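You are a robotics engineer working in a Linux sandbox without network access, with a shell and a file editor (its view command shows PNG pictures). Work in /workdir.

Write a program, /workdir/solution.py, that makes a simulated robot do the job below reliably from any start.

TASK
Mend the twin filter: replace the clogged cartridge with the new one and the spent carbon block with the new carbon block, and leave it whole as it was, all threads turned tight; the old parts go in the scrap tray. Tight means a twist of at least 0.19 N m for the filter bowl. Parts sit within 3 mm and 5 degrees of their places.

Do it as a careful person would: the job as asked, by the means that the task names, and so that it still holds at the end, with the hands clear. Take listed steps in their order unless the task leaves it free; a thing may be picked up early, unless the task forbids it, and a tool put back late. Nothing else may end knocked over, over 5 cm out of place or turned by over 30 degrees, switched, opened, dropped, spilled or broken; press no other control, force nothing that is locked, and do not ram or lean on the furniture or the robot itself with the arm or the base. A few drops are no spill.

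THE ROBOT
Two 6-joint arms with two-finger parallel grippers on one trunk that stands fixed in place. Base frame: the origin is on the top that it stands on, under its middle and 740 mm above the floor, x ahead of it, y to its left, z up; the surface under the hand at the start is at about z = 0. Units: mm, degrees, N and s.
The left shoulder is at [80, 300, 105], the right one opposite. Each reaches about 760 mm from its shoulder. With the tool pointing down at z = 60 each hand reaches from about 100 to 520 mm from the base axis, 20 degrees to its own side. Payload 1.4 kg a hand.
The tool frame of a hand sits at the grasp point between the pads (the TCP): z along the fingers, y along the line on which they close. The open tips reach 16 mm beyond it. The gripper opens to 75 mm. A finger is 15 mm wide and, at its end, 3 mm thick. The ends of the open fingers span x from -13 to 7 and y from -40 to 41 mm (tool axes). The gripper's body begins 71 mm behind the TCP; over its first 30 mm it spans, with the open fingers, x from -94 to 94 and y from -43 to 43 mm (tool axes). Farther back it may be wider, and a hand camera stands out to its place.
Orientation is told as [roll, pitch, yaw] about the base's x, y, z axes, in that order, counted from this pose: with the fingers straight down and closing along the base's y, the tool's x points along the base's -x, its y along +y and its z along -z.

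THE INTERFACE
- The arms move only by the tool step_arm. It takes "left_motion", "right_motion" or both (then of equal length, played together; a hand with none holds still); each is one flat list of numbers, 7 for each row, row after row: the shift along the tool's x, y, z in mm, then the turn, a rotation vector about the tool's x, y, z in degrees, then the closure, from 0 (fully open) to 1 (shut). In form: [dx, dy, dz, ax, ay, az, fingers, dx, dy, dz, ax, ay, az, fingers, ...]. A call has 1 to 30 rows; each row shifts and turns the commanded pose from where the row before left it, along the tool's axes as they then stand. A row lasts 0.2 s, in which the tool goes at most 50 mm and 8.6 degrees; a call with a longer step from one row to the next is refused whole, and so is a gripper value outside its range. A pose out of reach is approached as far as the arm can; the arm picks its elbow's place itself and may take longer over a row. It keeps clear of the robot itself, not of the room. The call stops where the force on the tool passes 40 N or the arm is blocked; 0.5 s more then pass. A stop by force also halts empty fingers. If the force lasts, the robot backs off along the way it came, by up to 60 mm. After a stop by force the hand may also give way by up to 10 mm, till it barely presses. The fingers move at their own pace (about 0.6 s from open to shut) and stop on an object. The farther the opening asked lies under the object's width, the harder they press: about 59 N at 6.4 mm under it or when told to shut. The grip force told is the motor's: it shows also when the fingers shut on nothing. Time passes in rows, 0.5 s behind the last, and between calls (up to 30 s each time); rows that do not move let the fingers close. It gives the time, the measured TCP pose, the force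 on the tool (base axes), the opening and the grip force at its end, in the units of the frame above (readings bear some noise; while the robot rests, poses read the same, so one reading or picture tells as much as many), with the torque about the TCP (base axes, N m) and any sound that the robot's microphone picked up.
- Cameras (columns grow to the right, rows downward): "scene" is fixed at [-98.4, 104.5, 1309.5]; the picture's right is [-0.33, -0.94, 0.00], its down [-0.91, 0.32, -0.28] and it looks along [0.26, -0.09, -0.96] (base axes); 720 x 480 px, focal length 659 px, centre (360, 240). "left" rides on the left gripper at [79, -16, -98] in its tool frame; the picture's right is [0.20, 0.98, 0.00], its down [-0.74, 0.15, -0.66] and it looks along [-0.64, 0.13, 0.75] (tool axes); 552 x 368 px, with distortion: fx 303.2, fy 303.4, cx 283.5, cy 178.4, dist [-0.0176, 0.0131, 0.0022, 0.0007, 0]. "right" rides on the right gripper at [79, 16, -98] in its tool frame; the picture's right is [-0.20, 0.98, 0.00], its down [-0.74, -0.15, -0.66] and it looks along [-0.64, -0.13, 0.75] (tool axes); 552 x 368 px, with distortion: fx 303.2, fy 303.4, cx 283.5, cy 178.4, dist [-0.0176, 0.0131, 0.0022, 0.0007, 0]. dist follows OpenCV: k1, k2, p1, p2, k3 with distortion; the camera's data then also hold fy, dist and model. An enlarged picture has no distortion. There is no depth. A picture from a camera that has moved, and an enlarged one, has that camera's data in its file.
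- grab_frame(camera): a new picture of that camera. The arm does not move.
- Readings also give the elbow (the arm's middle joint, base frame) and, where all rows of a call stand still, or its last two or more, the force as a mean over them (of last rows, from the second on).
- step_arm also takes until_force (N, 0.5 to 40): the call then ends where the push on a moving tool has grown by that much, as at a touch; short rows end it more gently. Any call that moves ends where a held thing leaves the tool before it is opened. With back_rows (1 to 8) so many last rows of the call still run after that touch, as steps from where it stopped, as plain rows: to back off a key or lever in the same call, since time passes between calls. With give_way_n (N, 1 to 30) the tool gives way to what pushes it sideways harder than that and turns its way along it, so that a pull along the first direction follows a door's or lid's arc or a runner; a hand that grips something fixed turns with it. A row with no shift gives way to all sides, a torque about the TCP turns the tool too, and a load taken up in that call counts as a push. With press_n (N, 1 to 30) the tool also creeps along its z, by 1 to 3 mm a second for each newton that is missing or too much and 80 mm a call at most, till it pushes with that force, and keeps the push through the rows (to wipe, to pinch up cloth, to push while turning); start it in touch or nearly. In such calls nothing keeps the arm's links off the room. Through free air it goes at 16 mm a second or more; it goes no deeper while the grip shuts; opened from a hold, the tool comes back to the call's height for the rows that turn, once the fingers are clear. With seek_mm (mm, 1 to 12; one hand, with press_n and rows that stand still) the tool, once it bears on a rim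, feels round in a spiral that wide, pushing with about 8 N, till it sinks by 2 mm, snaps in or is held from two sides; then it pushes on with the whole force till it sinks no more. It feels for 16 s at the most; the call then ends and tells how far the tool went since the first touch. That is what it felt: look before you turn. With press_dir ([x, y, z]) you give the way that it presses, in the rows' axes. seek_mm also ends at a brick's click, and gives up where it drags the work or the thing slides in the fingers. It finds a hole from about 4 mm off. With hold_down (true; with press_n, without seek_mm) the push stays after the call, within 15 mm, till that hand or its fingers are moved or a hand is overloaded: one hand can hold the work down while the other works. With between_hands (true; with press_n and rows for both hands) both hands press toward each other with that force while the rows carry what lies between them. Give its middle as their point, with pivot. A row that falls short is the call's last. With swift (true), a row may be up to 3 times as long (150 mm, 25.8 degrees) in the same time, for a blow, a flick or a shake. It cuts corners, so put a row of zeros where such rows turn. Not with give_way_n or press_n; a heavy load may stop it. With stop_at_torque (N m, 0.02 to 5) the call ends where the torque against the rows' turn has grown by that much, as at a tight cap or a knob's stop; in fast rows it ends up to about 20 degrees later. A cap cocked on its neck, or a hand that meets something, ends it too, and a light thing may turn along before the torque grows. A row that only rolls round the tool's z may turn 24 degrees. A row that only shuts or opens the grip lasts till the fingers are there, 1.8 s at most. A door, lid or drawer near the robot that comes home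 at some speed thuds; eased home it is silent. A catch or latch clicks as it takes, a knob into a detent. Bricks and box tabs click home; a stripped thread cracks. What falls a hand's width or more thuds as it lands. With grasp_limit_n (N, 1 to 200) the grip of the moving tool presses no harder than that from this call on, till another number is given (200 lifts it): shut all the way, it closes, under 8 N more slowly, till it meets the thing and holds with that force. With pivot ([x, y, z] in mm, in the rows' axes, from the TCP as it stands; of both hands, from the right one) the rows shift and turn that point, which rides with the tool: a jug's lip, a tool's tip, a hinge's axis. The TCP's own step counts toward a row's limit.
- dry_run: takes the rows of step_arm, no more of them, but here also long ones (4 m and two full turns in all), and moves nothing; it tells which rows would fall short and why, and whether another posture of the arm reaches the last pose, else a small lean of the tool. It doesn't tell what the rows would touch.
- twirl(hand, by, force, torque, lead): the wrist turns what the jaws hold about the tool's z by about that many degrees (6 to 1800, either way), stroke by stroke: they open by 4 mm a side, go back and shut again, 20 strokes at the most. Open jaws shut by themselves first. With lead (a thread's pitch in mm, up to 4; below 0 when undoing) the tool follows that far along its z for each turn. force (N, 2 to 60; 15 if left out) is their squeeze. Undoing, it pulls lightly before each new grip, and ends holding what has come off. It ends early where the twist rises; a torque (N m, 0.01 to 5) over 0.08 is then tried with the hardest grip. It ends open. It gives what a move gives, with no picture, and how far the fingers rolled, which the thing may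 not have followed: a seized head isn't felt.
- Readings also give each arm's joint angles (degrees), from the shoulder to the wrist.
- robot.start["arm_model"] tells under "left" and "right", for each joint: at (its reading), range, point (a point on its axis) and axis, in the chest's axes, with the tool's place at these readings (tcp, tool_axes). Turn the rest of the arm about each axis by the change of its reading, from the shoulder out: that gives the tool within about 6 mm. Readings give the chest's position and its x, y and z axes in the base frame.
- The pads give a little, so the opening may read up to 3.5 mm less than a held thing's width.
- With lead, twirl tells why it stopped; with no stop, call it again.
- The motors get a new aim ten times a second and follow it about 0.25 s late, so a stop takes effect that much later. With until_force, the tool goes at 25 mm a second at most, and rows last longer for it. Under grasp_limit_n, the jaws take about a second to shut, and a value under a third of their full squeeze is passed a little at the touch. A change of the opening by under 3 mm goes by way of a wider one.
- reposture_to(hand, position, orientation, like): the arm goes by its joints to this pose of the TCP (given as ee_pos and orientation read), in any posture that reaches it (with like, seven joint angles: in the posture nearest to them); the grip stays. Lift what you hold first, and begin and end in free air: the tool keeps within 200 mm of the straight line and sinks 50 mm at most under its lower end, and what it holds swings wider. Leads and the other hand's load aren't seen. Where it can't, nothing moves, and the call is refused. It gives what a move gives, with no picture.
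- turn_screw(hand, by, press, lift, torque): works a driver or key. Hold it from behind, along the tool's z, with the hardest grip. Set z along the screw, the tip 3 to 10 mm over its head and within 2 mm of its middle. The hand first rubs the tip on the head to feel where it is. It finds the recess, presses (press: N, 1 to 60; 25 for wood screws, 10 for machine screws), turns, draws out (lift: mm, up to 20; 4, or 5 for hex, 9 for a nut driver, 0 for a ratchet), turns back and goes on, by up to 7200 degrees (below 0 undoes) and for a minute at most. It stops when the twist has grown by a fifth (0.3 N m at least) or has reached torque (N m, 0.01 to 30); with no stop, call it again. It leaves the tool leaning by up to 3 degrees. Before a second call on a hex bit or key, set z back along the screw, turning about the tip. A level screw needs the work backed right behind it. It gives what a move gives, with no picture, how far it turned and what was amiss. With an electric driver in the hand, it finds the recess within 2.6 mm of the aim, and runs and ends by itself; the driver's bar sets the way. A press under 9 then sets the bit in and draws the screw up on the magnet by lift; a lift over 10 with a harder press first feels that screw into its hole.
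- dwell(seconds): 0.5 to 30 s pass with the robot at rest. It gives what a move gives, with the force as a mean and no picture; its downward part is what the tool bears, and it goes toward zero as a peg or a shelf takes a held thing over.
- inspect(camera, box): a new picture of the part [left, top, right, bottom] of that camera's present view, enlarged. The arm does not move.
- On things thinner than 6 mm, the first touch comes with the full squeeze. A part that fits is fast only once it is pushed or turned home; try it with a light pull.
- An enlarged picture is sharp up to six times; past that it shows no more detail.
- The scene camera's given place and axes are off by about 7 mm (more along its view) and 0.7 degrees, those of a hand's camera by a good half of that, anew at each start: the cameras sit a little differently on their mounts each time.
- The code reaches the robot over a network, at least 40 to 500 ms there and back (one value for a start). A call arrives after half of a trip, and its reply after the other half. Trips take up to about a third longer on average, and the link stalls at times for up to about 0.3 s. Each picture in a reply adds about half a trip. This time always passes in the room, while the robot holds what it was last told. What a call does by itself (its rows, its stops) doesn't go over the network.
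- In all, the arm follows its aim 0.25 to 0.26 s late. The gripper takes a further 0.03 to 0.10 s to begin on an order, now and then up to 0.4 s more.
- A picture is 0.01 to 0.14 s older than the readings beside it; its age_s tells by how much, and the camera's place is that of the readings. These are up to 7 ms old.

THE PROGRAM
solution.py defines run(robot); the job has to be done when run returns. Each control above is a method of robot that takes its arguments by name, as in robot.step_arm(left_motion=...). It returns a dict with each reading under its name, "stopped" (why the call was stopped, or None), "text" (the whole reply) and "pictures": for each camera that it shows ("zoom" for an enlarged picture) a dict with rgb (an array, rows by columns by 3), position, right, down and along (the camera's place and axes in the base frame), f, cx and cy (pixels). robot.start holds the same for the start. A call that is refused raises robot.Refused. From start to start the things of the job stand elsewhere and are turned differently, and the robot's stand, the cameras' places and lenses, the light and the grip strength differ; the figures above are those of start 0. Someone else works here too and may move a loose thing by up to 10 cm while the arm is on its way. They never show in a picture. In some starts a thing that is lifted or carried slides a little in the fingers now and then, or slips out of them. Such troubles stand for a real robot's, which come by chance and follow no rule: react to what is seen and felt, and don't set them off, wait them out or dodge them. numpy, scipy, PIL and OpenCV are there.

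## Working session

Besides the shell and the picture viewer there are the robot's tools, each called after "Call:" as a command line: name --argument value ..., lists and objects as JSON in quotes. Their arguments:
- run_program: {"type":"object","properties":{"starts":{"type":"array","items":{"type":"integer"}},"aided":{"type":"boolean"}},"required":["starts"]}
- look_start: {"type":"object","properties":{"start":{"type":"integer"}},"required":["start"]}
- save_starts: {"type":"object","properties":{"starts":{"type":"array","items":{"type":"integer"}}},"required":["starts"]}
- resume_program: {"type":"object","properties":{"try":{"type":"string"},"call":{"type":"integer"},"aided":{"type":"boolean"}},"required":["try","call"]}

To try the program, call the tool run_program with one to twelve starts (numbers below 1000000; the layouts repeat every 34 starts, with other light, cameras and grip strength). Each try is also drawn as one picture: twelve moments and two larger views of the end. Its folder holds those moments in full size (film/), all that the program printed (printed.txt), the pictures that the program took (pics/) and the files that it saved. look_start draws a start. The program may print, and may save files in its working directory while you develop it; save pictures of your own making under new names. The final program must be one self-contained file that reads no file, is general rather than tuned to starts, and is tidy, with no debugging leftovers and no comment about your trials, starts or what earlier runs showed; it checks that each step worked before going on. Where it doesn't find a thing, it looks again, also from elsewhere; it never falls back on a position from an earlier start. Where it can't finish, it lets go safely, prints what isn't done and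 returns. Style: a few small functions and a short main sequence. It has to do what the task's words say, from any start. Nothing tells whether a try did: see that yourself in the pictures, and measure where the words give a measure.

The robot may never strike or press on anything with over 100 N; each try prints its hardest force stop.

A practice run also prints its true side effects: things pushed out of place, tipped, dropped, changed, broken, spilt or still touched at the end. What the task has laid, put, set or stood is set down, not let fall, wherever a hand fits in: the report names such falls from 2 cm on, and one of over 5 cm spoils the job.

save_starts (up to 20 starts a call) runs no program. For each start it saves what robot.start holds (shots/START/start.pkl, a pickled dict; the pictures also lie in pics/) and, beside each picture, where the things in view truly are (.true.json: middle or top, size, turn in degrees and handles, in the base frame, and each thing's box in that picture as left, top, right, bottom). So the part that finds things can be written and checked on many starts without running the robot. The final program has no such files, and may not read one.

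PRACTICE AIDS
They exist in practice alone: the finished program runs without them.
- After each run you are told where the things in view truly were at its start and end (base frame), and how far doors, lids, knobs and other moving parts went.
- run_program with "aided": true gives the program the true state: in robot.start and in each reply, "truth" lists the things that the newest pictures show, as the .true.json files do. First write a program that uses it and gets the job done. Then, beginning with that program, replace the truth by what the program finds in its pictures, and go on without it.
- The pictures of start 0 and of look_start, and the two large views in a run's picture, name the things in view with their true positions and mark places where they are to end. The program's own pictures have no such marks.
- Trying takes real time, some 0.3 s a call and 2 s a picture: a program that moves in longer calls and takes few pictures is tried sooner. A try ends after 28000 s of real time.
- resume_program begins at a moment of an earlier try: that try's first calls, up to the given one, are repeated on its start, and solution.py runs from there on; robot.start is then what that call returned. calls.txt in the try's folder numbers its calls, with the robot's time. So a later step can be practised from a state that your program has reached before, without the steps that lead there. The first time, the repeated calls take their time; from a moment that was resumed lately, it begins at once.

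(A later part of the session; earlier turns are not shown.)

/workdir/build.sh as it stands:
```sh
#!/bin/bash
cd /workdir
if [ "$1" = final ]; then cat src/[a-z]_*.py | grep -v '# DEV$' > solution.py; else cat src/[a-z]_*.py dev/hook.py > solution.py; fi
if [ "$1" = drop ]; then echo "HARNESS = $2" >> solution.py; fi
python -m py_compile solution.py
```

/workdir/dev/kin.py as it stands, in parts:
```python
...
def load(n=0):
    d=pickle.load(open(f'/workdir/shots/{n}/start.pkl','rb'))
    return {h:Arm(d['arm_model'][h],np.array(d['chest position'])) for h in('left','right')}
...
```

Call:
run_program --starts '[12,13]' --aided true

```text
start 12: the program ran to its end; ended at 859 s after 541 calls; force stops 0; side effects: wf old carbon was dropped, not set down; picture: runs/028_start12/film.png
truly, at the start (base frame, mm): new cartridge middle [161.0, -196.0, 46.0], turned -142.0 degrees; new carbon block middle [256.0, -273.0, 46.0], turned -174.0 degrees; filter bowl middle [310.0, 72.0, 80.0], turned -90.0 degrees; filter bowl middle [310.0, -32.0, 80.0], turned -90.0 degrees; clogged cartridge middle [310.0, 72.0, 74.0], turned -90.0 degrees; spent carbon block middle [310.0, -32.0, 74.0], turned -90.0 degrees; scrap top [410.0, -216.0, 4.0], turned -94.0 degrees; scrap tray middle [410.0, -216.0, 15.0], turned -94.0 degrees; cross screwdriver middle [435.0, 440.0, 15.0], turned -90.0 degrees; bare marble slab middle [300.0, 500.0, 16.0], turned -90.0 degrees; twin filter leaflet middle [606.0, -141.0, 133.0], turned -89.0 degrees; finished plate stand middle [620.0, 560.0, 64.0], turned -90.0 degrees
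truly, at the end (base frame, mm): new cartridge middle [310.0, 72.0, 74.0], turned -125.0 degrees; new carbon block middle [310.0, -32.0, 74.0], turned -124.0 degrees; filter bowl middle [310.0, 72.0, 80.0], turned -111.0 degrees; filter bowl middle [310.0, -32.0, 80.0], turned -128.0 degrees; clogged cartridge middle [418.0, -175.0, 50.0], turned -118.0 degrees; spent carbon block middle [410.0, -258.0, 50.0], turned -149.0 degrees; scrap top [410.0, -216.0, 4.0], turned -94.0 degrees; cross screwdriver middle [435.0, 440.0, 15.0], turned -90.0 degrees; scrap tray middle [410.0, -216.0, 15.0], turned -94.0 degrees; bare marble slab middle [300.0, 500.0, 16.0], turned -90.0 degrees; twin filter leaflet middle [606.0, -141.0, 133.0], turned -89.0 degrees; finished plate stand middle [620.0, 560.0, 64.0], turned -90.0 degrees
HARNESS {(5, 0): 19, (1, 0): 19} /workdir/runs/028_start12
 112   182 DROP clogged cartridge [ 118.4 -192.9  174.1]
 115   186 SLID 77.53 87.00 [  8.4   0.7 -40.    0.6   0.1   0.2] |cca 114,-193,4 y-115 t0
 275   458 DROP spent carbon block [  7.4 -39.5 173.5]
 276   464 SETBACK the spent carbon block slipped out of the fingers
 299   488 SPOT spent carbon block 0.48 [ 125.9 -233.    36.7] [-0.9 -0.3 -0.3]
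 299   488 PLAN spent carbon block right -104 (70, 5) -3.95 -33.57 2
 326   550 PLAN spent carbon block left 62 (31, 6) 10.23 -1.86 0
 347   585 REACH
 350   587 REACH
 351   588 REACH
 352   589 REACH
 353   590 REACH
 354   591 REACH
 355   592 REACH
 355   592 SETBACK something is under the spent carbon block
 378   618 SPOT scrap tray 0.65 [ 103.3 -238.9   11.1] [0. 0. 1.]
 397   644 SETBACK the spent carbon block is not as it seemed
 398   645 PLAN spent carbon block right 14 (28, 6) 18.00 28.87 0
 422   677 PLAN new carbon block right 14 (28, 6) 16.00 27.10 0
 427   684 SETBACK the new carbon block is not as it seemed
 428   686 PLAN new carbon block right 14 (28, 6) 15.33 26.38 0
 442   704 SLID 99.90 150.00 [-3.2  0.8  5.4  0.7  2.9  0.2] |nbl -57,-292,178 y-174 t14
 457   719 PLAN carbon bowl left 22 (29, 6) 17.47 26.53 0
END cpu 84

start 13: the program ran to its end; ended at 1176 s after 649 calls; force stops 1, the hardest at 40 N; side effects: wf old carbon was dropped, not set down; picture: runs/028_start13/film.png
truly, at the start (base frame, mm): new cartridge middle [141.0, 126.0, 46.0], turned 27.0 degrees; new carbon block middle [123.0, -64.0, 46.0], turned -173.0 degrees; filter bowl middle [260.0, 122.0, 80.0], turned -90.0 degrees; filter bowl middle [260.0, 18.0, 80.0], turned -90.0 degrees; clogged cartridge middle [260.0, 122.0, 74.0], turned -90.0 degrees; spent carbon block middle [260.0, 18.0, 74.0], turned -90.0 degrees; scrap tray middle [256.0, -276.0, 15.0], turned 41.0 degrees; cross screwdriver middle [385.0, 490.0, 15.0], turned -90.0 degrees; twin filter leaflet middle [522.0, 23.0, 133.0], turned -93.0 degrees; bare marble slab middle [250.0, 550.0, 16.0], turned -90.0 degrees; finished plate stand middle [570.0, 610.0, 64.0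], turned -90.0 degrees
truly, at the end (base frame, mm): new cartridge middle [260.0, 122.0, 74.0], turned 30.0 degrees; new carbon block middle [260.0, 18.0, 74.0], turned -148.0 degrees; filter bowl middle [260.0, 122.0, 80.0], turned -110.0 degrees; filter bowl middle [260.0, 18.0, 80.0], turned -112.0 degrees; clogged cartridge middle [289.0, -247.0, 50.0], turned 133.0 degrees; spent carbon block middle [218.0, -309.0, 50.0], turned 155.0 degrees; scrap top [256.0, -276.0, 4.0], turned 41.0 degrees; scrap tray middle [256.0, -276.0, 15.0], turned 41.0 degrees; cross screwdriver middle [385.0, 490.0, 15.0], turned -90.0 degrees; bare marble slab middle [250.0, 550.0, 16.0], turned -90.0 degrees; twin filter leaflet middle [559.0, 19.0, 133.0], turned -85.0 degrees; finished plate stand middle [570.0, 610.0, 64.0], turned -90.0 degrees
HARNESS {(1, 0): 16, (5, 0): 17} /workdir/runs/028_start13
 111   199 DROP clogged cartridge [  7.8  66.  173.1]
 112   205 SETBACK the clogged cartridge slipped out of the fingers
 135   233 SPOT clogged cartridge 0.68 [  60.3 -137.7   20.3] [-0.9 -0.5  0. ]
 135   233 PLAN clogged cartridge right -52 (22, 0) 0.41 -1.47 0
 140   246 SETBACK the fingers met something on their way to the clogged cartridge
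 165   278 SPOT clogged cartridge 0.72 [  60.2 -138.1   20.7] [-0.9 -0.5  0. ]
 165   278 PLAN clogged cartridge right -52 (22, 0) -7.32 -9.19 2
 170   303 SETBACK the fingers met something on their way to the clogged cartridge
 195   335 SPOT clogged cartridge 0.69 [  60.4 -138.4   20.4] [-0.9 -0.5  0. ]
 195   335 PLAN clogged cartridge left 62 (31, 6) -7.94 -13.25 2
 212   382 SLID 29.06 89.00 [ 51.3   0.2  15.    0.1 -36.2   0.1] |cca 25,-331,171 y-47 t136
 215   386 SLID 23.93 76.00 [-27.2   0.4  -9.6   0.    4.8   0.1] |cca 26,-331,38 y-46 t136
 222   394 SETBACK the clogged cartridge is not in its place
 246   426 SPOT clogged cartridge 0.59 [  21.  -329.1   21.4] [-0.4  0.9  0. ]
 246   426 PLAN clogged cartridge right -52 (22, 0) -3.16 0.54 2
 259   461 SETBACK the right arm was stopped in row 6 (right hand): the arm was blocked (forearm on something outside); the commanded pose is now the measured one
 267   475 SETBACK the scrap tray is not as it seemed
 286   499 PLAN new cartridge left 14 (28, 6) 16.67 32.45 0
 315   541 PLAN sediment bowl left 18 (29, 6) 17.73 33.03 0
 436   790 DROP spent carbon block [  4.7 -38.2 169.4]
 437   796 SETBACK the spent carbon block slipped out of the fingers
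 460   825 SPOT spent carbon block 0.42 [ -24.7 -365.5   21. ] [-0.2 -1.   0. ]
 460   825 PLAN spent carbon block right 90 (51, 4) 5.77 -20.04 2
 488   906 SETBACK the spent carbon block is not as it seemed
 489   908 PLAN spent carbon block right 62 (24, 18) 12.90 -16.11 1
 519   963 PLAN spent carbon block left 62 (31, 6) 14.80 8.43 0
 550  1012 PLAN new carbon block left 14 (28, 6) 18.00 30.49 0
 581  1051 PLAN carbon bowl left 18 (29, 6) 17.73 31.40 0
END cpu 165
```

```bash
cd /workdir; cp -r src /tmp/src_v3; ./build.sh; df -h /workdir | tail -1; du -sh runs; cat shots/13/*scene*.true.json 2>/dev/null | python -c "
import json,sys
d=json.load(sys.stdin)
for x in (d if isinstance(d,list) else d.get('things',d)):
    if 'leaflet' in str(x): print(x)"; ls shots/13
```

```text
/dev/vda        252G  5.9G   76G   8% /
4.2G	runs
pics
start.pklTraceback (most recent call last):
  File "<string>", line 3, in <module>
    d=json.load(sys.stdin)
    return loads(fp.read(),
        cls=cls, object_hook=object_hook,
        parse_float=parse_float, parse_int=parse_int,
        parse_constant=parse_constant, object_pairs_hook=object_pairs_hook, **kw)
    return _default_decoder.decode(s)
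           ~~~~~~~~~~~~~~~~~~~~~~~^^^
    obj, end = self.raw_decode(s, idx=_w(s, 0).end())
               ~~~~~~~~~~~~~~~^^^^^^^^^^^^^^^^^^^^^^^
    raise JSONDecodeError("Expecting value", s, err.value) from None
json.decoder.JSONDecodeError: Expecting value: line 1 column 1 (char 0)
```

Call:
run_program --starts '[102,103,104,105,106,107,108,109,110,111,112,113]' --aided true

```text
start 102: the program ran to its end; ended at 715 s after 398 calls; force stops 0; side effects: none; picture: runs/029_start102/film.png
truly, at the start (base frame, mm): new cartridge middle [203.0, -111.0, 46.0], turned 134.0 degrees; new carbon block middle [190.0, -32.0, 46.0], turned -96.0 degrees; filter bowl middle [310.0, 122.0, 80.0], turned -90.0 degrees; filter bowl middle [310.0, 18.0, 80.0], turned -90.0 degrees; clogged cartridge middle [310.0, 122.0, 74.0], turned -90.0 degrees; spent carbon block middle [310.0, 18.0, 74.0], turned -90.0 degrees; scrap top [288.0, -263.0, 4.0], turned -86.0 degrees; scrap tray middle [288.0, -263.0, 15.0], turned -86.0 degrees; cross screwdriver middle [435.0, 490.0, 15.0], turned -90.0 degrees; twin filter leaflet middle [565.0, -76.0, 133.0], turned -108.0 degrees; bare marble slab middle [300.0, 550.0, 16.0], turned -90.0 degrees; finished plate stand middle [620.0, 610.0, 64.0], turned -90.0 degrees
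truly, at the end (base frame, mm): new cartridge middle [310.0, 122.0, 74.0], turned 169.0 degrees; new carbon block middle [310.0, 18.0, 74.0], turned -75.0 degrees; filter bowl middle [310.0, 122.0, 80.0], turned -112.0 degrees; filter bowl middle [310.0, 18.0, 80.0], turned -110.0 degrees; clogged cartridge middle [286.0, -224.0, 50.0], turned -152.0 degrees; spent carbon block middle [289.0, -302.0, 50.0], turned 165.0 degrees; scrap tray middle [288.0, -263.0, 15.0], turned -86.0 degrees; twin filter leaflet middle [565.0, -76.0, 133.0], turned -108.0 degrees
END cpu 38

start 103: the program ran to its end; ended at 686 s after 410 calls; force stops 0; side effects: none; picture: runs/029_start103/film.png
truly, at the start (base frame, mm): new cartridge middle [392.0, 7.0, 46.0], turned -159.0 degrees; new carbon block middle [111.0, -155.0, 46.0], turned -122.0 degrees; filter bowl middle [260.0, 72.0, 80.0], turned -90.0 degrees; filter bowl middle [260.0, -32.0, 80.0], turned -90.0 degrees; clogged cartridge middle [260.0, 72.0, 74.0], turned -90.0 degrees; spent carbon block middle [260.0, -32.0, 74.0], turned -90.0 degrees; scrap tray middle [329.0, -244.0, 15.0], turned 72.0 degrees; cross screwdriver middle [385.0, 440.0, 15.0], turned -90.0 degrees; bare marble slab middle [250.0, 500.0, 16.0], turned -90.0 degrees; twin filter leaflet middle [564.0, -24.0, 133.0], turned -94.0 degrees; finished plate stand middle [570.0, 560.0, 64.0], turned -90.0 degrees
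truly, at the end (base frame, mm): new cartridge middle [260.0, 72.0, 74.0], turned -167.0 degrees; new carbon block middle [260.0, -32.0, 74.0], turned -147.0 degrees; filter bowl middle [260.0, 72.0, 80.0], turned -110.0 degrees; filter bowl middle [260.0, -32.0, 80.0], turned -73.0 degrees; clogged cartridge middle [340.0, -208.0, 50.0], turned -134.0 degrees; spent carbon block middle [316.0, -285.0, 50.0], turned -154.0 degrees; scrap top [329.0, -244.0, 4.0], turned 72.0 degrees; scrap tray middle [329.0, -244.0, 15.0], turned 72.0 degrees; twin filter leaflet middle [564.0, -24.0, 133.0], turned -94.0 degrees
 308   521 REACH
 309   522 REACH
END cpu 37

start 104: the program ran to its end; ended at 804 s after 398 calls; force stops 0; side effects: none; picture: runs/029_start104/film.png
truly, at the start (base frame, mm): new cartridge middle [245.0, -122.0, 46.0], turned 94.0 degrees; new carbon block middle [81.0, -141.0, 46.0], turned -154.0 degrees; filter bowl middle [260.0, 72.0, 80.0], turned -90.0 degrees; filter bowl middle [260.0, -32.0, 80.0], turned -90.0 degrees; clogged cartridge middle [260.0, 72.0, 74.0], turned -90.0 degrees; spent carbon block middle [260.0, -32.0, 74.0], turned -90.0 degrees; scrap top [279.0, -315.0, 4.0], turned -77.0 degrees; scrap tray middle [279.0, -315.0, 15.0], turned -77.0 degrees; cross screwdriver middle [385.0, 440.0, 15.0], turned -90.0 degrees; twin filter leaflet middle [527.0, 80.0, 133.0], turned -85.0 degrees; bare marble slab middle [250.0, 500.0, 16.0], turned -90.0 degrees; finished plate stand middle [570.0, 560.0, 64.0], turned -90.0 degrees
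truly, at the end (base frame, mm): new cartridge middle [260.0, 72.0, 74.0], turned 102.0 degrees; new carbon block middle [260.0, -32.0, 74.0], turned -116.0 degrees; filter bowl middle [260.0, 72.0, 80.0], turned -105.0 degrees; filter bowl middle [260.0, -32.0, 80.0], turned -73.0 degrees; clogged cartridge middle [288.0, -356.0, 50.0], turned -168.0 degrees; spent carbon block middle [270.0, -275.0, 50.0], turned 123.0 degrees; scrap tray middle [279.0, -315.0, 15.0], turned -77.0 degrees; cross screwdriver middle [385.0, 440.0, 15.0], turned -90.0 degrees; bare marble slab middle [250.0, 500.0, 16.0], turned -90.0 degrees; twin filter leaflet middle [527.0, 80.0, 133.0], turned -85.0 degrees
 166   314 SLID 102.50 143.00 [ -3.    0.5 -33.1   0.1   0.7   0. ] |fbo -121,54,130 y-127 t3
END cpu 36

start 105: the program ran to its end; ended at 678 s after 392 calls; force stops 0; side effects: none; picture: runs/029_start105/film.png
truly, at the start (base frame, mm): new cartridge middle [256.0, -311.0, 46.0], turned -139.0 degrees; new carbon block middle [163.0, -240.0, 46.0], turned 56.0 degrees; filter bowl middle [360.0, 22.0, 80.0], turned -90.0 degrees; filter bowl middle [360.0, -82.0, 80.0], turned -90.0 degrees; clogged cartridge middle [360.0, 22.0, 74.0], turned -90.0 degrees; spent carbon block middle [360.0, -82.0, 74.0], turned -90.0 degrees; scrap top [426.0, -293.0, 4.0], turned -44.0 degrees; scrap tray middle [426.0, -293.0, 15.0], turned -44.0 degrees; cross screwdriver middle [485.0, 390.0, 15.0], turned -90.0 degrees; bare marble slab middle [350.0, 450.0, 16.0], turned -90.0 degrees; finished plate stand middle [670.0, 510.0, 64.0], turned -90.0 degrees; twin filter leaflet middle [678.0, -13.0, 133.0], turned -91.0 degrees
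truly, at the end (base frame, mm): new cartridge middle [360.0, 22.0, 74.0], turned -67.0 degrees; new carbon block middle [360.0, -82.0, 74.0], turned 114.0 degrees; filter bowl middle [360.0, 22.0, 80.0], turned -178.0 degrees; filter bowl middle [360.0, -82.0, 80.0], turned -154.0 degrees; clogged cartridge middle [460.0, -327.0, 50.0], turned -141.0 degrees; spent carbon block middle [396.0, -265.0, 50.0], turned 179.0 degrees; scrap tray middle [426.0, -293.0, 15.0], turned -44.0 degrees; bare marble slab middle [350.0, 450.0, 16.0], turned -90.0 degrees; cross screwdriver middle [485.0, 390.0, 15.0], turned -90.0 degrees; finished plate stand middle [670.0, 510.0, 64.0], turned -90.0 degrees
END cpu 39

start 106: the program ran to its end; ended at 640 s after 410 calls; force stops 0; side effects: none; picture: runs/029_start106/film.png
truly, at the start (base frame, mm): new cartridge middle [244.0, 65.0, 46.0], turned 174.0 degrees; new carbon block middle [130.0, -107.0, 46.0], turned -139.0 degrees; filter bowl middle [360.0, 72.0, 80.0], turned -90.0 degrees; filter bowl middle [360.0, -32.0, 80.0], turned -90.0 degrees; clogged cartridge middle [360.0, 72.0, 74.0], turned -90.0 degrees; spent carbon block middle [360.0, -32.0, 74.0], turned -90.0 degrees; scrap top [418.0, -279.0, 4.0], turned -83.0 degrees; scrap tray middle [418.0, -279.0, 15.0], turned -83.0 degrees; cross screwdriver middle [485.0, 440.0, 15.0], turned -90.0 degrees; bare marble slab middle [350.0, 500.0, 16.0], turned -90.0 degrees; twin filter leaflet middle [642.0, 11.0, 133.0], turned -94.0 degrees; finished plate stand middle [670.0, 560.0, 64.0], turned -90.0 degrees; cutlery beaker middle [15.0, 475.0, 43.0], turned -92.0 degrees
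truly, at the end (base frame, mm): new cartridge middle [360.0, 72.0, 74.0], turned -171.0 degrees; new carbon block middle [360.0, -32.0, 74.0], turned 164.0 degrees; filter bowl middle [360.0, 72.0, 80.0], turned -115.0 degrees; filter bowl middle [360.0, -32.0, 80.0], turned -87.0 degrees; clogged cartridge middle [427.0, -325.0, 50.0], turned -145.0 degrees; spent carbon block middle [412.0, -241.0, 50.0], turned -71.0 degrees; scrap top [418.0, -279.0, 4.0], turned -83.0 degrees; scrap tray middle [418.0, -279.0, 15.0], turned -83.0 degrees; bare marble slab middle [350.0, 500.0, 16.0], turned -90.0 degrees; cross screwdriver middle [485.0, 440.0, 15.0], turned -90.0 degrees; cutlery beaker middle [15.0, 475.0, 43.0], turned -92.0 degrees
END cpu 39

start 107: the program ran to its end; ended at 998 s after 562 calls; force stops 0; side effects: none; picture: runs/029_start107/film.png
truly, at the start (base frame, mm): new cartridge middle [211.0, -29.0, 46.0], turned -18.0 degrees; new carbon block middle [242.0, -154.0, 46.0], turned -11.0 degrees; filter bowl middle [310.0, 122.0, 80.0], turned -90.0 degrees; filter bowl middle [310.0, 18.0, 80.0], turned -90.0 degrees; clogged cartridge middle [310.0, 122.0, 74.0], turned -90.0 degrees; spent carbon block middle [310.0, 18.0, 74.0], turned -90.0 degrees; scrap top [387.0, -245.0, 4.0], turned -97.0 degrees; scrap tray middle [387.0, -245.0, 15.0], turned -97.0 degrees; cross screwdriver middle [435.0, 490.0, 15.0], turned -90.0 degrees; twin filter leaflet middle [534.0, 102.0, 133.0], turned -104.0 degrees; bare marble slab middle [300.0, 550.0, 16.0], turned -90.0 degrees; finished plate stand middle [620.0, 610.0, 64.0], turned -90.0 degrees
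truly, at the end (base frame, mm): new cartridge middle [310.0, 122.0, 74.0], turned -51.0 degrees; new carbon block middle [310.0, 18.0, 74.0], turned 53.0 degrees; filter bowl middle [310.0, 122.0, 80.0], turned 129.0 degrees; filter bowl middle [310.0, 18.0, 80.0], turned -60.0 degrees; clogged cartridge middle [398.0, -207.0, 50.0], turned -135.0 degrees; spent carbon block middle [383.0, -284.0, 50.0], turned 164.0 degrees; scrap tray middle [387.0, -245.0, 15.0], turned -97.0 degrees; cross screwdriver middle [435.0, 490.0, 15.0], turned -90.0 degrees; bare marble slab middle [300.0, 550.0, 16.0], turned -90.0 degrees; twin filter leaflet middle [534.0, 102.0, 133.0], turned -104.0 degrees
  86   156 SETBACK the sediment bowl slipped out of the fingers
  87   156 SETBACK the left arm was stopped in row 1 (left hand): the held thing left the tool; the commanded pose is now the measured one
 109   183 SPOT new cartridge 0.70 [-174.9 -189.6   38.5] [-0.4  0.9  0. ]
 109   183 SPOT sediment bowl 0.76 [-119.   -32.6   29. ] [ 0.2 -1.   0. ]
 109   183 PLAN sediment bowl right -52 (22, 0) 8.49 -19.15 1
 135   248 PLAN sediment bowl left 26 (30, 6) 6.52 11.94 0
 165   296 PLAN clogged cartridge right 18 (29, 6) 17.73 26.45 0
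 188   333 PLAN new cartridge left -62 (15, 14) 15.51 -11.86 1
 194   349 END new cartridge True 0.54 True
 194   349 SETBACK the new cartridge is not as it seemed
 195   351 PLAN new cartridge right -76 (40, 3) 15.81 -14.49 2
 204   379 END new cartridge True 0.06 False
 225   417 PLAN new cartridge left -52 (22, 0) 1.41 -13.61 1
 231   433 END new cartridge True 0.09 False
 234   437 END new cartridge True 0.03 False
 254   466 END new cartridge True 0.06 False
 254   466 SETBACK the new cartridge is not as it seemed
 254   466 PLAN new cartridge left 14 (28, 6) 13.33 29.96 0
 259   477 END new cartridge True 0.05 False
 270   490 SLID 137.70 154.00 [  0.8  -0.2 -34.5  -0.1  -1.5  -0.1] |nca -205,-18,138 y-166 t18
 285   508 END new cartridge True 0.07 False
 285   508 PLAN sediment bowl left 14 (28, 6) 18.00 31.78 0
END cpu 134

start 108: the program ran to its end; ended at 770 s after 410 calls; force stops 0; side effects: none; picture: runs/029_start108/film.png
truly, at the start (base frame, mm): new cartridge middle [246.0, -15.0, 46.0], turned 90.0 degrees; new carbon block middle [119.0, -162.0, 46.0], turned 16.0 degrees; filter bowl middle [360.0, 122.0, 80.0], turned -90.0 degrees; filter bowl middle [360.0, 18.0, 80.0], turned -90.0 degrees; clogged cartridge middle [360.0, 122.0, 74.0], turned -90.0 degrees; spent carbon block middle [360.0, 18.0, 74.0], turned -90.0 degrees; scrap top [395.0, -255.0, 4.0], turned -42.0 degrees; scrap tray middle [395.0, -255.0, 15.0], turned -42.0 degrees; cross screwdriver middle [485.0, 490.0, 15.0], turned -90.0 degrees; bare marble slab middle [350.0, 550.0, 16.0], turned -90.0 degrees; twin filter leaflet middle [592.0, 87.0, 133.0], turned -91.0 degrees; finished plate stand middle [670.0, 610.0, 64.0], turned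 -90.0 degrees
truly, at the end (base frame, mm): new cartridge middle [360.0, 122.0, 74.0], turned 109.0 degrees; new carbon block middle [360.0, 18.0, 74.0], turned 16.0 degrees; filter bowl middle [360.0, 122.0, 80.0], turned -110.0 degrees; filter bowl middle [360.0, 18.0, 80.0], turned -37.0 degrees; clogged cartridge middle [430.0, -286.0, 50.0], turned -152.0 degrees; spent carbon block middle [368.0, -227.0, 50.0], turned -65.0 degrees; scrap tray middle [395.0, -255.0, 15.0], turned -42.0 degrees; bare marble slab middle [350.0, 550.0, 16.0], turned -90.0 degrees; twin filter leaflet middle [592.0, 87.0, 133.0], turned -91.0 degrees; cutlery beaker middle [15.0, 525.0, 43.0], turned -92.0 degrees
END cpu 41

start 109: the program ran to its end; ended at 690 s after 395 calls; force stops 0; side effects: none; picture: runs/029_start109/film.png
truly, at the start (base frame, mm): new cartridge middle [344.0, 15.0, 46.0], turned 143.0 degrees; new carbon block middle [148.0, -36.0, 46.0], turned -137.0 degrees; filter bowl middle [260.0, 122.0, 80.0], turned -90.0 degrees; filter bowl middle [260.0, 18.0, 80.0], turned -90.0 degrees; clogged cartridge middle [260.0, 122.0, 74.0], turned -90.0 degrees; spent carbon block middle [260.0, 18.0, 74.0], turned -90.0 degrees; scrap top [301.0, -148.0, 4.0], turned 177.0 degrees; scrap tray middle [301.0, -148.0, 15.0], turned 177.0 degrees; cross screwdriver middle [385.0, 490.0, 15.0], turned -90.0 degrees; twin filter leaflet middle [563.0, 61.0, 133.0], turned -88.0 degrees; bare marble slab middle [250.0, 550.0, 16.0], turned -90.0 degrees; finished plate stand middle [570.0, 610.0, 64.0], turned -90.0 degrees
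truly, at the end (base frame, mm): new cartridge middle [260.0, 122.0, 74.0], turned 76.0 degrees; new carbon block middle [260.0, 18.0, 74.0], turned -115.0 degrees; filter bowl middle [260.0, 122.0, 80.0], turned -110.0 degrees; filter bowl middle [260.0, 18.0, 80.0], turned -112.0 degrees; clogged cartridge middle [340.0, -152.0, 50.0], turned -128.0 degrees; spent carbon block middle [260.0, -146.0, 50.0], turned -162.0 degrees; scrap top [301.0, -148.0, 4.0], turned 177.0 degrees; scrap tray middle [301.0, -148.0, 15.0], turned 177.0 degrees; twin filter leaflet middle [563.0, 61.0, 133.0], turned -88.0 degrees
END cpu 35

start 110: the program ran to its end; ended at 743 s after 391 calls; force stops 0; side effects: none; picture: runs/029_start110/film.png
truly, at the start (base frame, mm): new cartridge middle [440.0, 38.0, 46.0], turned 155.0 degrees; new carbon block middle [215.0, -48.0, 46.0], turned 12.0 degrees; filter bowl middle [310.0, 122.0, 80.0], turned -90.0 degrees; filter bowl middle [310.0, 18.0, 80.0], turned -90.0 degrees; clogged cartridge middle [310.0, 122.0, 74.0], turned -90.0 degrees; spent carbon block middle [310.0, 18.0, 74.0], turned -90.0 degrees; scrap top [392.0, -211.0, 4.0], turned -88.0 degrees; scrap tray middle [392.0, -211.0, 15.0], turned -88.0 degrees; cross screwdriver middle [435.0, 490.0, 15.0], turned -90.0 degrees; bare marble slab middle [300.0, 550.0, 16.0], turned -90.0 degrees; twin filter leaflet middle [619.0, 74.0, 133.0], turned -86.0 degrees; finished plate stand middle [620.0, 610.0, 64.0], turned -90.0 degrees
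truly, at the end (base frame, mm): new cartridge middle [310.0, 122.0, 74.0], turned 154.0 degrees; new carbon block middle [310.0, 18.0, 74.0], turned 30.0 degrees; filter bowl middle [310.0, 122.0, 80.0], turned -114.0 degrees; filter bowl middle [310.0, 18.0, 80.0], turned -108.0 degrees; clogged cartridge middle [391.0, -171.0, 50.0], turned -128.0 degrees; spent carbon block middle [394.0, -252.0, 50.0], turned 176.0 degrees; scrap top [392.0, -211.0, 4.0], turned -88.0 degrees; scrap tray middle [392.0, -211.0, 15.0], turned -88.0 degrees; cross screwdriver middle [435.0, 490.0, 15.0], turned -90.0 degrees; bare marble slab middle [300.0, 550.0, 16.0], turned -90.0 degrees; twin filter leaflet middle [619.0, 74.0, 133.0], turned -86.0 degrees
END cpu 40

start 111: the program ran to its end; ended at 657 s after 405 calls; force stops 0; side effects: none; picture: runs/029_start111/film.png
truly, at the start (base frame, mm): new cartridge middle [245.0, 110.0, 46.0], turned 141.0 degrees; new carbon block middle [230.0, 19.0, 46.0], turned -53.0 degrees; filter bowl middle [360.0, 122.0, 80.0], turned -90.0 degrees; filter bowl middle [360.0, 18.0, 80.0], turned -90.0 degrees; clogged cartridge middle [360.0, 122.0, 74.0], turned -90.0 degrees; spent carbon block middle [360.0, 18.0, 74.0], turned -90.0 degrees; scrap top [352.0, -239.0, 4.0], turned -93.0 degrees; scrap tray middle [352.0, -239.0, 15.0], turned -93.0 degrees; cross screwdriver middle [485.0, 490.0, 15.0], turned -90.0 degrees; bare marble slab middle [350.0, 550.0, 16.0], turned -90.0 degrees; twin filter leaflet middle [582.0, -14.0, 133.0], turned -100.0 degrees; finished plate stand middle [670.0, 610.0, 64.0], turned -90.0 degrees
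truly, at the end (base frame, mm): new cartridge middle [360.0, 122.0, 74.0], turned 158.0 degrees; new carbon block middle [360.0, 18.0, 74.0], turned -37.0 degrees; filter bowl middle [360.0, 122.0, 80.0], turned -113.0 degrees; filter bowl middle [360.0, 18.0, 80.0], turned -3.0 degrees; clogged cartridge middle [357.0, -198.0, 50.0], turned -124.0 degrees; spent carbon block middle [351.0, -280.0, 50.0], turned -132.0 degrees; scrap top [352.0, -239.0, 4.0], turned -93.0 degrees; scrap tray middle [352.0, -239.0, 15.0], turned -93.0 degrees; cross screwdriver middle [485.0, 490.0, 15.0], turned -90.0 degrees; bare marble slab middle [350.0, 550.0, 16.0], turned -90.0 degrees; twin filter leaflet middle [582.0, -14.0, 133.0], turned -100.0 degrees
END cpu 42

start 112: the program ran to its end; ended at 633 s after 403 calls; force stops 0; side effects: none; picture: runs/029_start112/film.png
truly, at the start (base frame, mm): new cartridge middle [215.0, 3.0, 46.0], turned 155.0 degrees; new carbon block middle [129.0, -52.0, 46.0], turned -72.0 degrees; filter bowl middle [310.0, 122.0, 80.0], turned -90.0 degrees; filter bowl middle [310.0, 18.0, 80.0], turned -90.0 degrees; clogged cartridge middle [310.0, 122.0, 74.0], turned -90.0 degrees; spent carbon block middle [310.0, 18.0, 74.0], turned -90.0 degrees; scrap top [386.0, -164.0, 4.0], turned 71.0 degrees; scrap tray middle [386.0, -164.0, 15.0], turned 71.0 degrees; cross screwdriver middle [435.0, 490.0, 15.0], turned -90.0 degrees; bare marble slab middle [300.0, 550.0, 16.0], turned -90.0 degrees; twin filter leaflet middle [603.0, -9.0, 133.0], turned -90.0 degrees; finished plate stand middle [620.0, 610.0, 64.0], turned -90.0 degrees
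truly, at the end (base frame, mm): new cartridge middle [310.0, 122.0, 74.0], turned 141.0 degrees; new carbon block middle [310.0, 18.0, 74.0], turned -41.0 degrees; filter bowl middle [310.0, 122.0, 80.0], turned -112.0 degrees; filter bowl middle [310.0, 18.0, 80.0], turned -110.0 degrees; clogged cartridge middle [401.0, -123.0, 50.0], turned -62.0 degrees; spent carbon block middle [376.0, -202.0, 50.0], turned -146.0 degrees; scrap top [386.0, -164.0, 4.0], turned 71.0 degrees; scrap tray middle [386.0, -164.0, 15.0], turned 71.0 degrees; cross screwdriver middle [435.0, 490.0, 15.0], turned -90.0 degrees; bare marble slab middle [300.0, 550.0, 16.0], turned -90.0 degrees; twin filter leaflet middle [603.0, -9.0, 133.0], turned -90.0 degrees
 113   181 SETBACK the scrap tray is not as it seemed
 130   200 PLAN new cartridge left 22 (29, 6) 15.28 27.33 0
 158   234 PLAN sediment bowl left 14 (28, 6) 18.00 32.63 0
 291   471 SETBACK the scrap tray is not as it seemed
 307   488 PLAN new carbon block left 14 (28, 6) 18.00 30.10 0
 334   520 PLAN carbon bowl left 18 (29, 6) 17.73 31.40 0
END cpu 47

start 113: the program ran to its end; ended at 690 s after 423 calls; force stops 0; side effects: none; picture: runs/029_start113/film.png
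truly, at the start (base frame, mm): new cartridge middle [387.0, 27.0, 46.0], turned -28.0 degrees; new carbon block middle [109.0, -16.0, 46.0], turned -113.0 degrees; filter bowl middle [310.0, 122.0, 80.0], turned -90.0 degrees; filter bowl middle [310.0, 18.0, 80.0], turned -90.0 degrees; clogged cartridge middle [310.0, 122.0, 74.0], turned -90.0 degrees; spent carbon block middle [310.0, 18.0, 74.0], turned -90.0 degrees; scrap top [320.0, -160.0, 4.0], turned -117.0 degrees; scrap tray middle [320.0, -160.0, 15.0], turned -117.0 degrees; cross screwdriver middle [435.0, 490.0, 15.0], turned -90.0 degrees; bare marble slab middle [300.0, 550.0, 16.0], turned -90.0 degrees; twin filter leaflet middle [548.0, 1.0, 133.0], turned -90.0 degrees; finished plate stand middle [620.0, 610.0, 64.0], turned -90.0 degrees
truly, at the end (base frame, mm): new cartridge middle [310.0, 122.0, 74.0], turned -73.0 degrees; new carbon block middle [310.0, 18.0, 74.0], turned -91.0 degrees; filter bowl middle [310.0, 122.0, 80.0], turned -112.0 degrees; filter bowl middle [310.0, 18.0, 80.0], turned -137.0 degrees; clogged cartridge middle [341.0, -125.0, 50.0], turned -117.0 degrees; spent carbon block middle [301.0, -197.0, 50.0], turned -169.0 degrees; scrap top [320.0, -160.0, 4.0], turned -117.0 degrees; cross screwdriver middle [435.0, 490.0, 15.0], turned -90.0 degrees; scrap tray middle [320.0, -160.0, 15.0], turned -117.0 degrees; bare marble slab middle [300.0, 550.0, 16.0], turned -90.0 degrees; twin filter leaflet middle [548.0, 1.0, 133.0], turned -90.0 degrees
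 325   526 SETBACK the carbon bowl is not in its place
 349   554 SPOT carbon bowl 0.53 [-95.9  70.9  51.2] [0. 0. 1.]
 349   554 PLAN carbon bowl left 18 (29, 6) 17.21 30.96 0
END cpu 43
```

```bash
cd /workdir; for d in runs/029_*; do echo "== $d"; grep -E " (SPOT|filter) " $d/notes.txt | head -4 | awk '{printf "%s ", $0; }' | sed -E 's/ +/ /g; s/\[[^]]*\]//g' | cut -c1-220; echo; grep -E " (twist|lowered|SOUGHT) " $d/notes.txt | grep -E "twist" | awk '{printf "%s ", $0}' | sed -E 's/ +/ /g; s/\|[a-z]{3} [-0-9,]+ //g; s/t[0-9]+ //g' | cut -c1-400; echo; done
```

```text
== runs/029_start102
 12 15 filter 0.37  0.00 57 74 SPOT scrap tray 0.91   57 74 SPOT new cartridge 0.68   57 74 SPOT new carbon block 0.87   

 206 371 twist [0.04, -0.2, 0.29] -51.91 y169 y-106 207 372 twist [0.12, -0.18, 0.37] -52.54 y169 y-106 208 372 twist [0.11, -0.03, 0.33] -53.66 y169 y-107 209 374 twist [0.31, 0.0, 0.4] -55.22 y169 y-109 210 374 twist [0.27, 0.0, 0.33] -56.96 y169 y-110 211 375 twist [0.21, 0.0, 0.32] -58.00 y169 y-112 216 384 twist [0.06, 0.21, 0.26] 62.15 y169 y-111 217 385 twist [0.02, 0.02, 0.3] 61.46 y169 y-

== runs/029_start103
 12 13 filter 0.38  0.00 57 69 SPOT scrap tray 0.85   57 69 SPOT new cartridge 0.78   57 69 SPOT new carbon block 0.80   

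 209 349 twist [0.0, 0.03, 0.16] -63.39 y-167 y-99 210 350 twist [0.1, -0.18, 0.32] -63.82 y-167 y-100 211 350 twist [0.04, -0.1, 0.33] -64.82 y-167 y-101 212 351 twist [-0.05, 0.0, 0.3] -66.35 y-167 y-102 213 352 twist [0.08, -0.06, 0.29] -67.79 y-167 y-104 214 353 twist [0.0, 0.06, 0.34] -69.32 y-167 y-105 219 362 twist [0.13, 0.29, 0.05] 46.96 y-167 y-107 220 363 twist [0.22, 0.2, 0.29] 46.77 y

== runs/029_start104
 12 16 filter 0.47  0.00 57 88 SPOT scrap tray 0.68   57 88 SPOT new cartridge 0.67   57 88 SPOT new carbon block 0.75   

 206 415 twist [0.01, 0.2, 0.21] -64.32 y102 y-96 207 416 twist [0.04, 0.27, 0.31] -65.14 y102 y-97 208 417 twist [0.12, 0.19, 0.37] -66.09 y102 y-98 209 418 twist [0.13, 0.18, 0.33] -67.74 y102 y-100 210 420 twist [0.01, 0.46, 0.36] -69.17 y102 y-101 211 421 twist [0.02, 0.47, 0.37] -70.71 y102 y-103 216 431 twist [0.09, 0.17, 0.15] 49.02 y102 y-104 217 432 twist [0.06, 0.1, 0.34] 48.83 y102 y-10

== runs/029_start105
 12 13 filter 0.28  0.00 57 70 SPOT scrap tray 0.70   57 70 SPOT new cartridge 0.82   57 70 SPOT new carbon block 0.76   

 209 353 twist [0.11, 0.1, 0.32] 25.61 y-67 y-178 210 354 twist [0.62, 0.34, 0.57] 25.43 y-67 y-178 368 645 twist [0.12, -0.14, 0.17] -13.66 y114 y-143 369 646 twist [-0.25, 0.11, 0.2] -14.06 y114 y-143 370 646 twist [-0.14, -0.13, 0.31] -15.01 y114 y-144 371 647 twist [-0.31, 0.17, 0.31] -16.40 y114 y-145 372 648 twist [-0.15, -0.15, 0.37] -18.24 y114 y-147 373 649 twist [-0.33, -0.03, 0.31] -19.

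== runs/029_start106
 12 12 filter 0.40  356.00 57 61 SPOT scrap tray 0.62   57 61 SPOT new cartridge 0.66   57 61 SPOT new carbon block 0.80   

 210 325 twist [0.05, -0.01, 0.16] -89.26 y-171 y-107 211 326 twist [-0.12, -0.1, 0.27] -89.94 y-171 y-108 212 326 twist [-0.12, 0.02, 0.32] -91.00 y-171 y-109 213 327 twist [-0.13, 0.0, 0.3] -92.56 y-171 y-110 214 328 twist [-0.07, 0.13, 0.37] -94.00 y-171 y-112 215 329 twist [0.04, 0.2, 0.4] -95.27 y-171 y-113 220 338 twist [-0.29, -0.26, 0.18] 56.76 y-171 y-113 221 339 twist [0.0, -0.08, 0.33] 

== runs/029_start107
 12 14 filter 0.52  0.00 57 71 SPOT scrap tray 0.73   57 71 SPOT new cartridge 0.66   57 71 SPOT new carbon block 0.78   

 340 618 twist [0.03, 0.03, 0.14] -49.93 y-51 y139 341 619 twist [0.14, -0.04, 0.35] -50.36 y-51 y139 342 620 twist [0.09, 0.02, 0.31] -51.79 y-51 y137 343 620 twist [0.12, 0.03, 0.26] -53.10 y-51 y136 344 621 twist [0.07, 0.08, 0.34] -54.24 y-51 y135 345 622 twist [-0.01, 0.11, 0.35] -55.77 y-51 y134 350 631 twist [-0.04, -0.17, 0.07] 62.46 y-51 y132 351 632 twist [-0.08, -0.26, 0.32] 62.37 y-51 

== runs/029_start108
 12 15 filter 0.43  0.00 57 80 SPOT scrap tray 0.77   57 80 SPOT new cartridge 0.72   57 80 SPOT new carbon block 0.71   

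 211 397 twist [0.05, 0.06, 0.13] -44.05 y109 y-100 212 398 twist [0.0, 0.07, 0.24] -44.46 y109 y-100 213 399 twist [0.04, 0.18, 0.32] -45.80 y109 y-101 214 400 twist [0.17, 0.17, 0.36] -47.14 y109 y-103 215 401 twist [0.05, 0.21, 0.31] -48.58 y109 y-104 216 402 twist [0.01, 0.23, 0.3] -49.88 y109 y-105 221 412 twist [0.1, 0.49, 0.01] 67.66 y109 y-107 222 413 twist [0.09, 0.39, 0.28] 67.47 y109 y-

== runs/029_start109
 12 14 filter 0.48  0.00 57 73 SPOT scrap tray 0.63   57 73 SPOT new cartridge 0.50   57 73 SPOT new carbon block 0.87   

 203 358 twist [-0.02, -0.01, 0.14] -54.30 y76 y-101 204 359 twist [0.15, -0.13, 0.35] -54.53 y76 y-101 205 360 twist [0.15, -0.18, 0.34] -56.08 y76 y-103 206 360 twist [0.15, -0.12, 0.32] -57.39 y76 y-104 207 361 twist [0.15, -0.16, 0.31] -58.63 y76 y-105 208 362 twist [0.02, -0.17, 0.2] -60.35 y76 y-107 213 371 twist [-0.08, -0.11, 0.3] 54.63 y76 y-110 214 372 twist [0.05, 0.11, 0.44] 54.23 y76 

== runs/029_start110
 12 15 filter 0.50  0.00 57 81 SPOT scrap tray 0.73   57 81 SPOT new cartridge 0.77   57 81 SPOT new carbon block 0.78   

 207 395 twist [-0.01, -0.01, 0.28] -49.61 y154 y-104 208 396 twist [0.04, -0.03, 0.3] -50.24 y154 y-104 209 397 twist [-0.04, 0.13, 0.34] -51.26 y154 y-105 210 398 twist [-0.06, 0.13, 0.29] -52.79 y154 y-106 211 399 twist [0.12, 0.13, 0.34] -54.02 y154 y-108 212 400 twist [0.08, 0.36, 0.3] -55.66 y154 y-109 217 410 twist [0.06, 0.15, 0.06] 62.81 y154 y-111 218 411 twist [0.13, 0.17, 0.36] 62.71 y

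== runs/029_start111
 12 13 filter 0.42  0.00 57 65 SPOT scrap tray 0.88   57 65 SPOT new cartridge 0.65   57 65 SPOT new carbon block 0.85   

 206 335 twist [-0.02, 0.02, 0.09] -44.06 y158 y-102 207 336 twist [0.02, 0.02, 0.27] -44.47 y158 y-102 208 336 twist [0.0, 0.05, 0.25] -45.49 y158 y-103 209 337 twist [0.0, 0.14, 0.31] -47.04 y158 y-105 210 338 twist [-0.05, 0.12, 0.31] -48.25 y158 y-106 211 339 twist [0.13, 0.03, 0.4] -49.62 y158 y-108 216 347 twist [0.09, 0.23, 0.12] 67.58 y158 y-110 217 348 twist [0.06, 0.16, 0.3] 67.28 y158 y

== runs/029_start112
 12 12 filter 0.42  0.00 57 62 SPOT scrap tray 0.77   57 62 SPOT new cartridge 0.65   57 62 SPOT new carbon block 0.65   

 210 333 twist [-0.07, 0.13, 0.16] -50.40 y141 y-104 211 334 twist [0.04, 0.08, 0.31] -50.83 y141 y-104 212 334 twist [0.11, 0.12, 0.33] -52.07 y141 y-105 213 335 twist [0.08, 0.23, 0.35] -53.30 y141 y-106 214 336 twist [0.11, 0.19, 0.39] -54.75 y141 y-108 215 337 twist [0.09, 0.21, 0.37] -56.39 y141 y-109 220 345 twist [0.03, 0.19, 0.14] 62.10 y141 y-110 221 346 twist [0.06, -0.09, 0.36] 62.21 y1

== runs/029_start113
 12 12 filter 0.38  356.00 57 65 SPOT scrap tray 0.72   57 65 SPOT new cartridge 0.58   57 65 SPOT new carbon block 0.80   

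 207 337 twist [-0.03, -0.02, 0.21] -51.32 y-73 y-104 208 338 twist [0.03, 0.0, 0.32] -51.95 y-73 y-105 209 338 twist [0.2, 0.05, 0.36] -53.28 y-73 y-106 210 339 twist [0.1, 0.14, 0.4] -54.51 y-73 y-107 211 340 twist [0.05, 0.22, 0.3] -56.16 y-73 y-109 212 341 twist [0.16, 0.15, 0.42] -57.19 y-73 y-110 217 349 twist [0.1, 0.1, 0.1] 61.34 y-73 y-112 218 350 twist [0.08, 0.09, 0.26] 61.25 y-73 y-112
```

View /workdir/runs/029_start107/film.png

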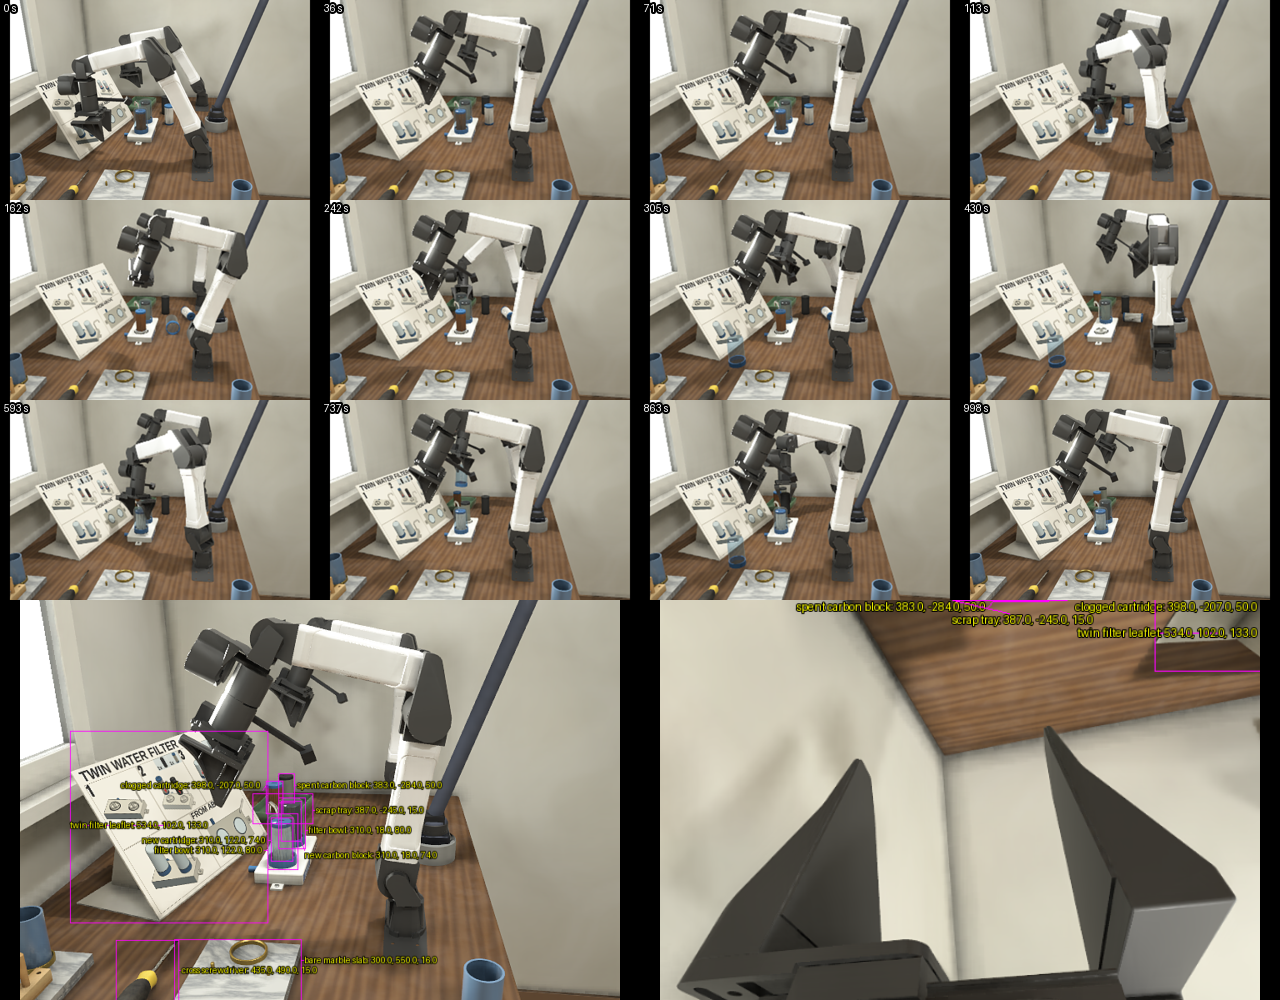

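```bash
cd /workdir; grep -E " (twist|stroke|strokes|lowered|stage|stopped|pull) " runs/029_start102/notes.txt | cut -c1-150 | awk '$1<240'; grep -n -i -E "twist|tight|N m|torque" runs/029_start102/printed.txt | head
```

```text
  57    74 strokes left 14.00 [-100.    0.  100.]
  67   103 stroke 199.86 -4.83 [-4.8, 2.7, -2.3] [-0.47, -0.98, 0.01] |fbo 0,52,30 y110 t0 |cca 0,52,28 y-90 t0
  71   118 stroke 199.86 -3.17 [-4.0, 0.8, -5.9] [-0.08, -0.31, -0.06] |fbo 0,52,32 y-51 t0 |cca 0,52,28 y-90 t0
  75   132 stroke 200.07 -1.50 [-5.5, 4.4, -3.9] [-0.71, -1.09, -0.02] |fbo 0,52,34 y149 t0 |cca 0,52,28 y-90 t0
  79   148 stroke 199.56 0.00 [0.5, 0.1, -0.7] [-0.03, 0.02, -0.01] |fbo 1,52,36 y-12 t1 |cca 0,52,28 y-90 t0
  80   149 pull 14.48 [-0.4, 0.2, -0.4] |fbo 2,51,51 y-12 t0 |cca 0,52,28 y-90 t0
  93   170 stage 20 [ 0.5  0.1 20.5] |fbo -122,30,21 y-135 t1
  94   172 left stopped  the force on the tool changed by as much as was asked [0.1, 0.7, -0.7] [-0.03, -0.01, 0.0]
  94   172 lowered [-2.   1.1  0.4] [0.1, 0.7, -0.7] |fbo -124,31,1 y-135 t1
 121   214 stage 20 [ 0.3 -0.6 20.4] |cca -25,-294,24 y-152 t1
 122   216 right stopped  the force on the tool changed by as much as was asked [0.1, -0.4, 0.3] [0.01, 0.01, -0.01]
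 122   216 lowered [0.5 0.1 0.1] [0.1, -0.4, 0.3] |cca -24,-294,4 y-152 t0
 149   254 stage 26 [-0.9 -0.2 25.8] |nca -2,52,54 y169 t1
 150   256 lowered [ 0.8 -0.8  0. ] [0.6, -0.5, 1.5] |nca 0,52,28 y169 t0
 177   289 stage 92 [-0.   0.5 91.5] |nca 0,52,28 y169 t0 |fbo -2,52,126 y-112 t1
 179   292 stage 72 [ 0.1  0.1 71.3] |nca 0,52,28 y169 t0 |fbo -1,52,106 y-112 t0
 180   296 lowered [ 1.2 -1.2 -0.2] [0.8, -1.3, 1.9] |nca 0,52,28 y169 t0 |fbo 0,52,35 y-112 t0
 184   300 strokes left 14.00 [-100.    0.  100.]
 193   322 stroke -199.15 -1.66 [1.0, -2.0, -0.5] [0.51, 0.61, 0.02] |nca 0,52,28 y169 t0 |fbo 0,52,33 y50 t0
 197   338 stroke -199.86 -3.33 [-3.2, 2.1, 0.2] [-0.13, -0.4, 0.03] |nca 0,52,28 y169 t0 |fbo 0,52,31 y-150 t0
 201   352 stroke -199.84 -4.99 [-2.7, 0.5, 0.8] [-0.14, -0.43, 0.04] |nca 0,52,28 y169 t0 |fbo 0,52,30 y10 t0
 205   370 left stopped  the torque grew by the amount asked [-0.2, -0.8, 0.9] [-0.03, -0.23, -0.1]
 205   370 stroke -114.29 -5.94 [-0.2, -0.8, 0.9] [-0.03, -0.23, -0.1] |nca 0,52,28 y169 t0 |fbo 0,52,29 y-106 t0
 206   371 twist [0.04, -0.2, 0.29] -51.91 |nca 0,52,28 y169 t0 |fbo 0,52,29 y-106 t0
 207   372 twist [0.12, -0.18, 0.37] -52.54 |nca 0,52,28 y169 t0 |fbo 0,52,29 y-106 t0
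 208   372 twist [0.11, -0.03, 0.33] -53.66 |nca 0,52,28 y169 t0 |fbo 0,52,29 y-107 t0
 209   374 twist [0.31, 0.0, 0.4] -55.22 |nca 0,52,28 y169 t0 |fbo 0,52,29 y-109 t0
 210   374 twist [0.27, 0.0, 0.33] -56.96 |nca 0,52,28 y169 t0 |fbo 0,52,29 y-110 t0
 211   375 twist [0.21, 0.0, 0.32] -58.00 |nca 0,52,28 y169 t0 |fbo 0,52,29 y-112 t0
 215   384 left stopped  the torque grew by the amount asked [1.6, -0.4, 0.3] [0.14, 0.24, -0.23]
 215   384 stroke -0.15 -5.94 [1.6, -0.4, 0.3] [0.14, 0.24, -0.23] |nca 0,52,28 y169 t0 |fbo 0,52,29 y-111 t0
 216   384 twist [0.06, 0.21, 0.26] 62.15 |nca 0,52,28 y169 t0 |fbo 0,52,29 y-111 t0
 217   385 twist [0.02, 0.02, 0.3] 61.46 |nca 0,52,28 y169 t0 |fbo 0,52,29 y-112 t0
 218   386 twist [-0.01, -0.12, 0.59] 61.18 |nca 0,52,28 y169 t0 |fbo 0,52,29 y-112 t0
 223   394 strokes left 14.00 [-100.    0.  100.]
 234   418 stroke 199.56 -4.84 [-0.8, -0.3, 1.1] [-0.35, -0.01, -0.07] |fbo 0,-52,30 y109 t0 |sbl 0,-52,28 y-90 t0
 238   433 stroke 200.25 -3.17 [-5.8, 6.8, -5.5] [-1.3, -1.21, 0.06] |fbo 0,-52,32 y-51 t0 |sbl 0,-52,28 y-90 t0
```

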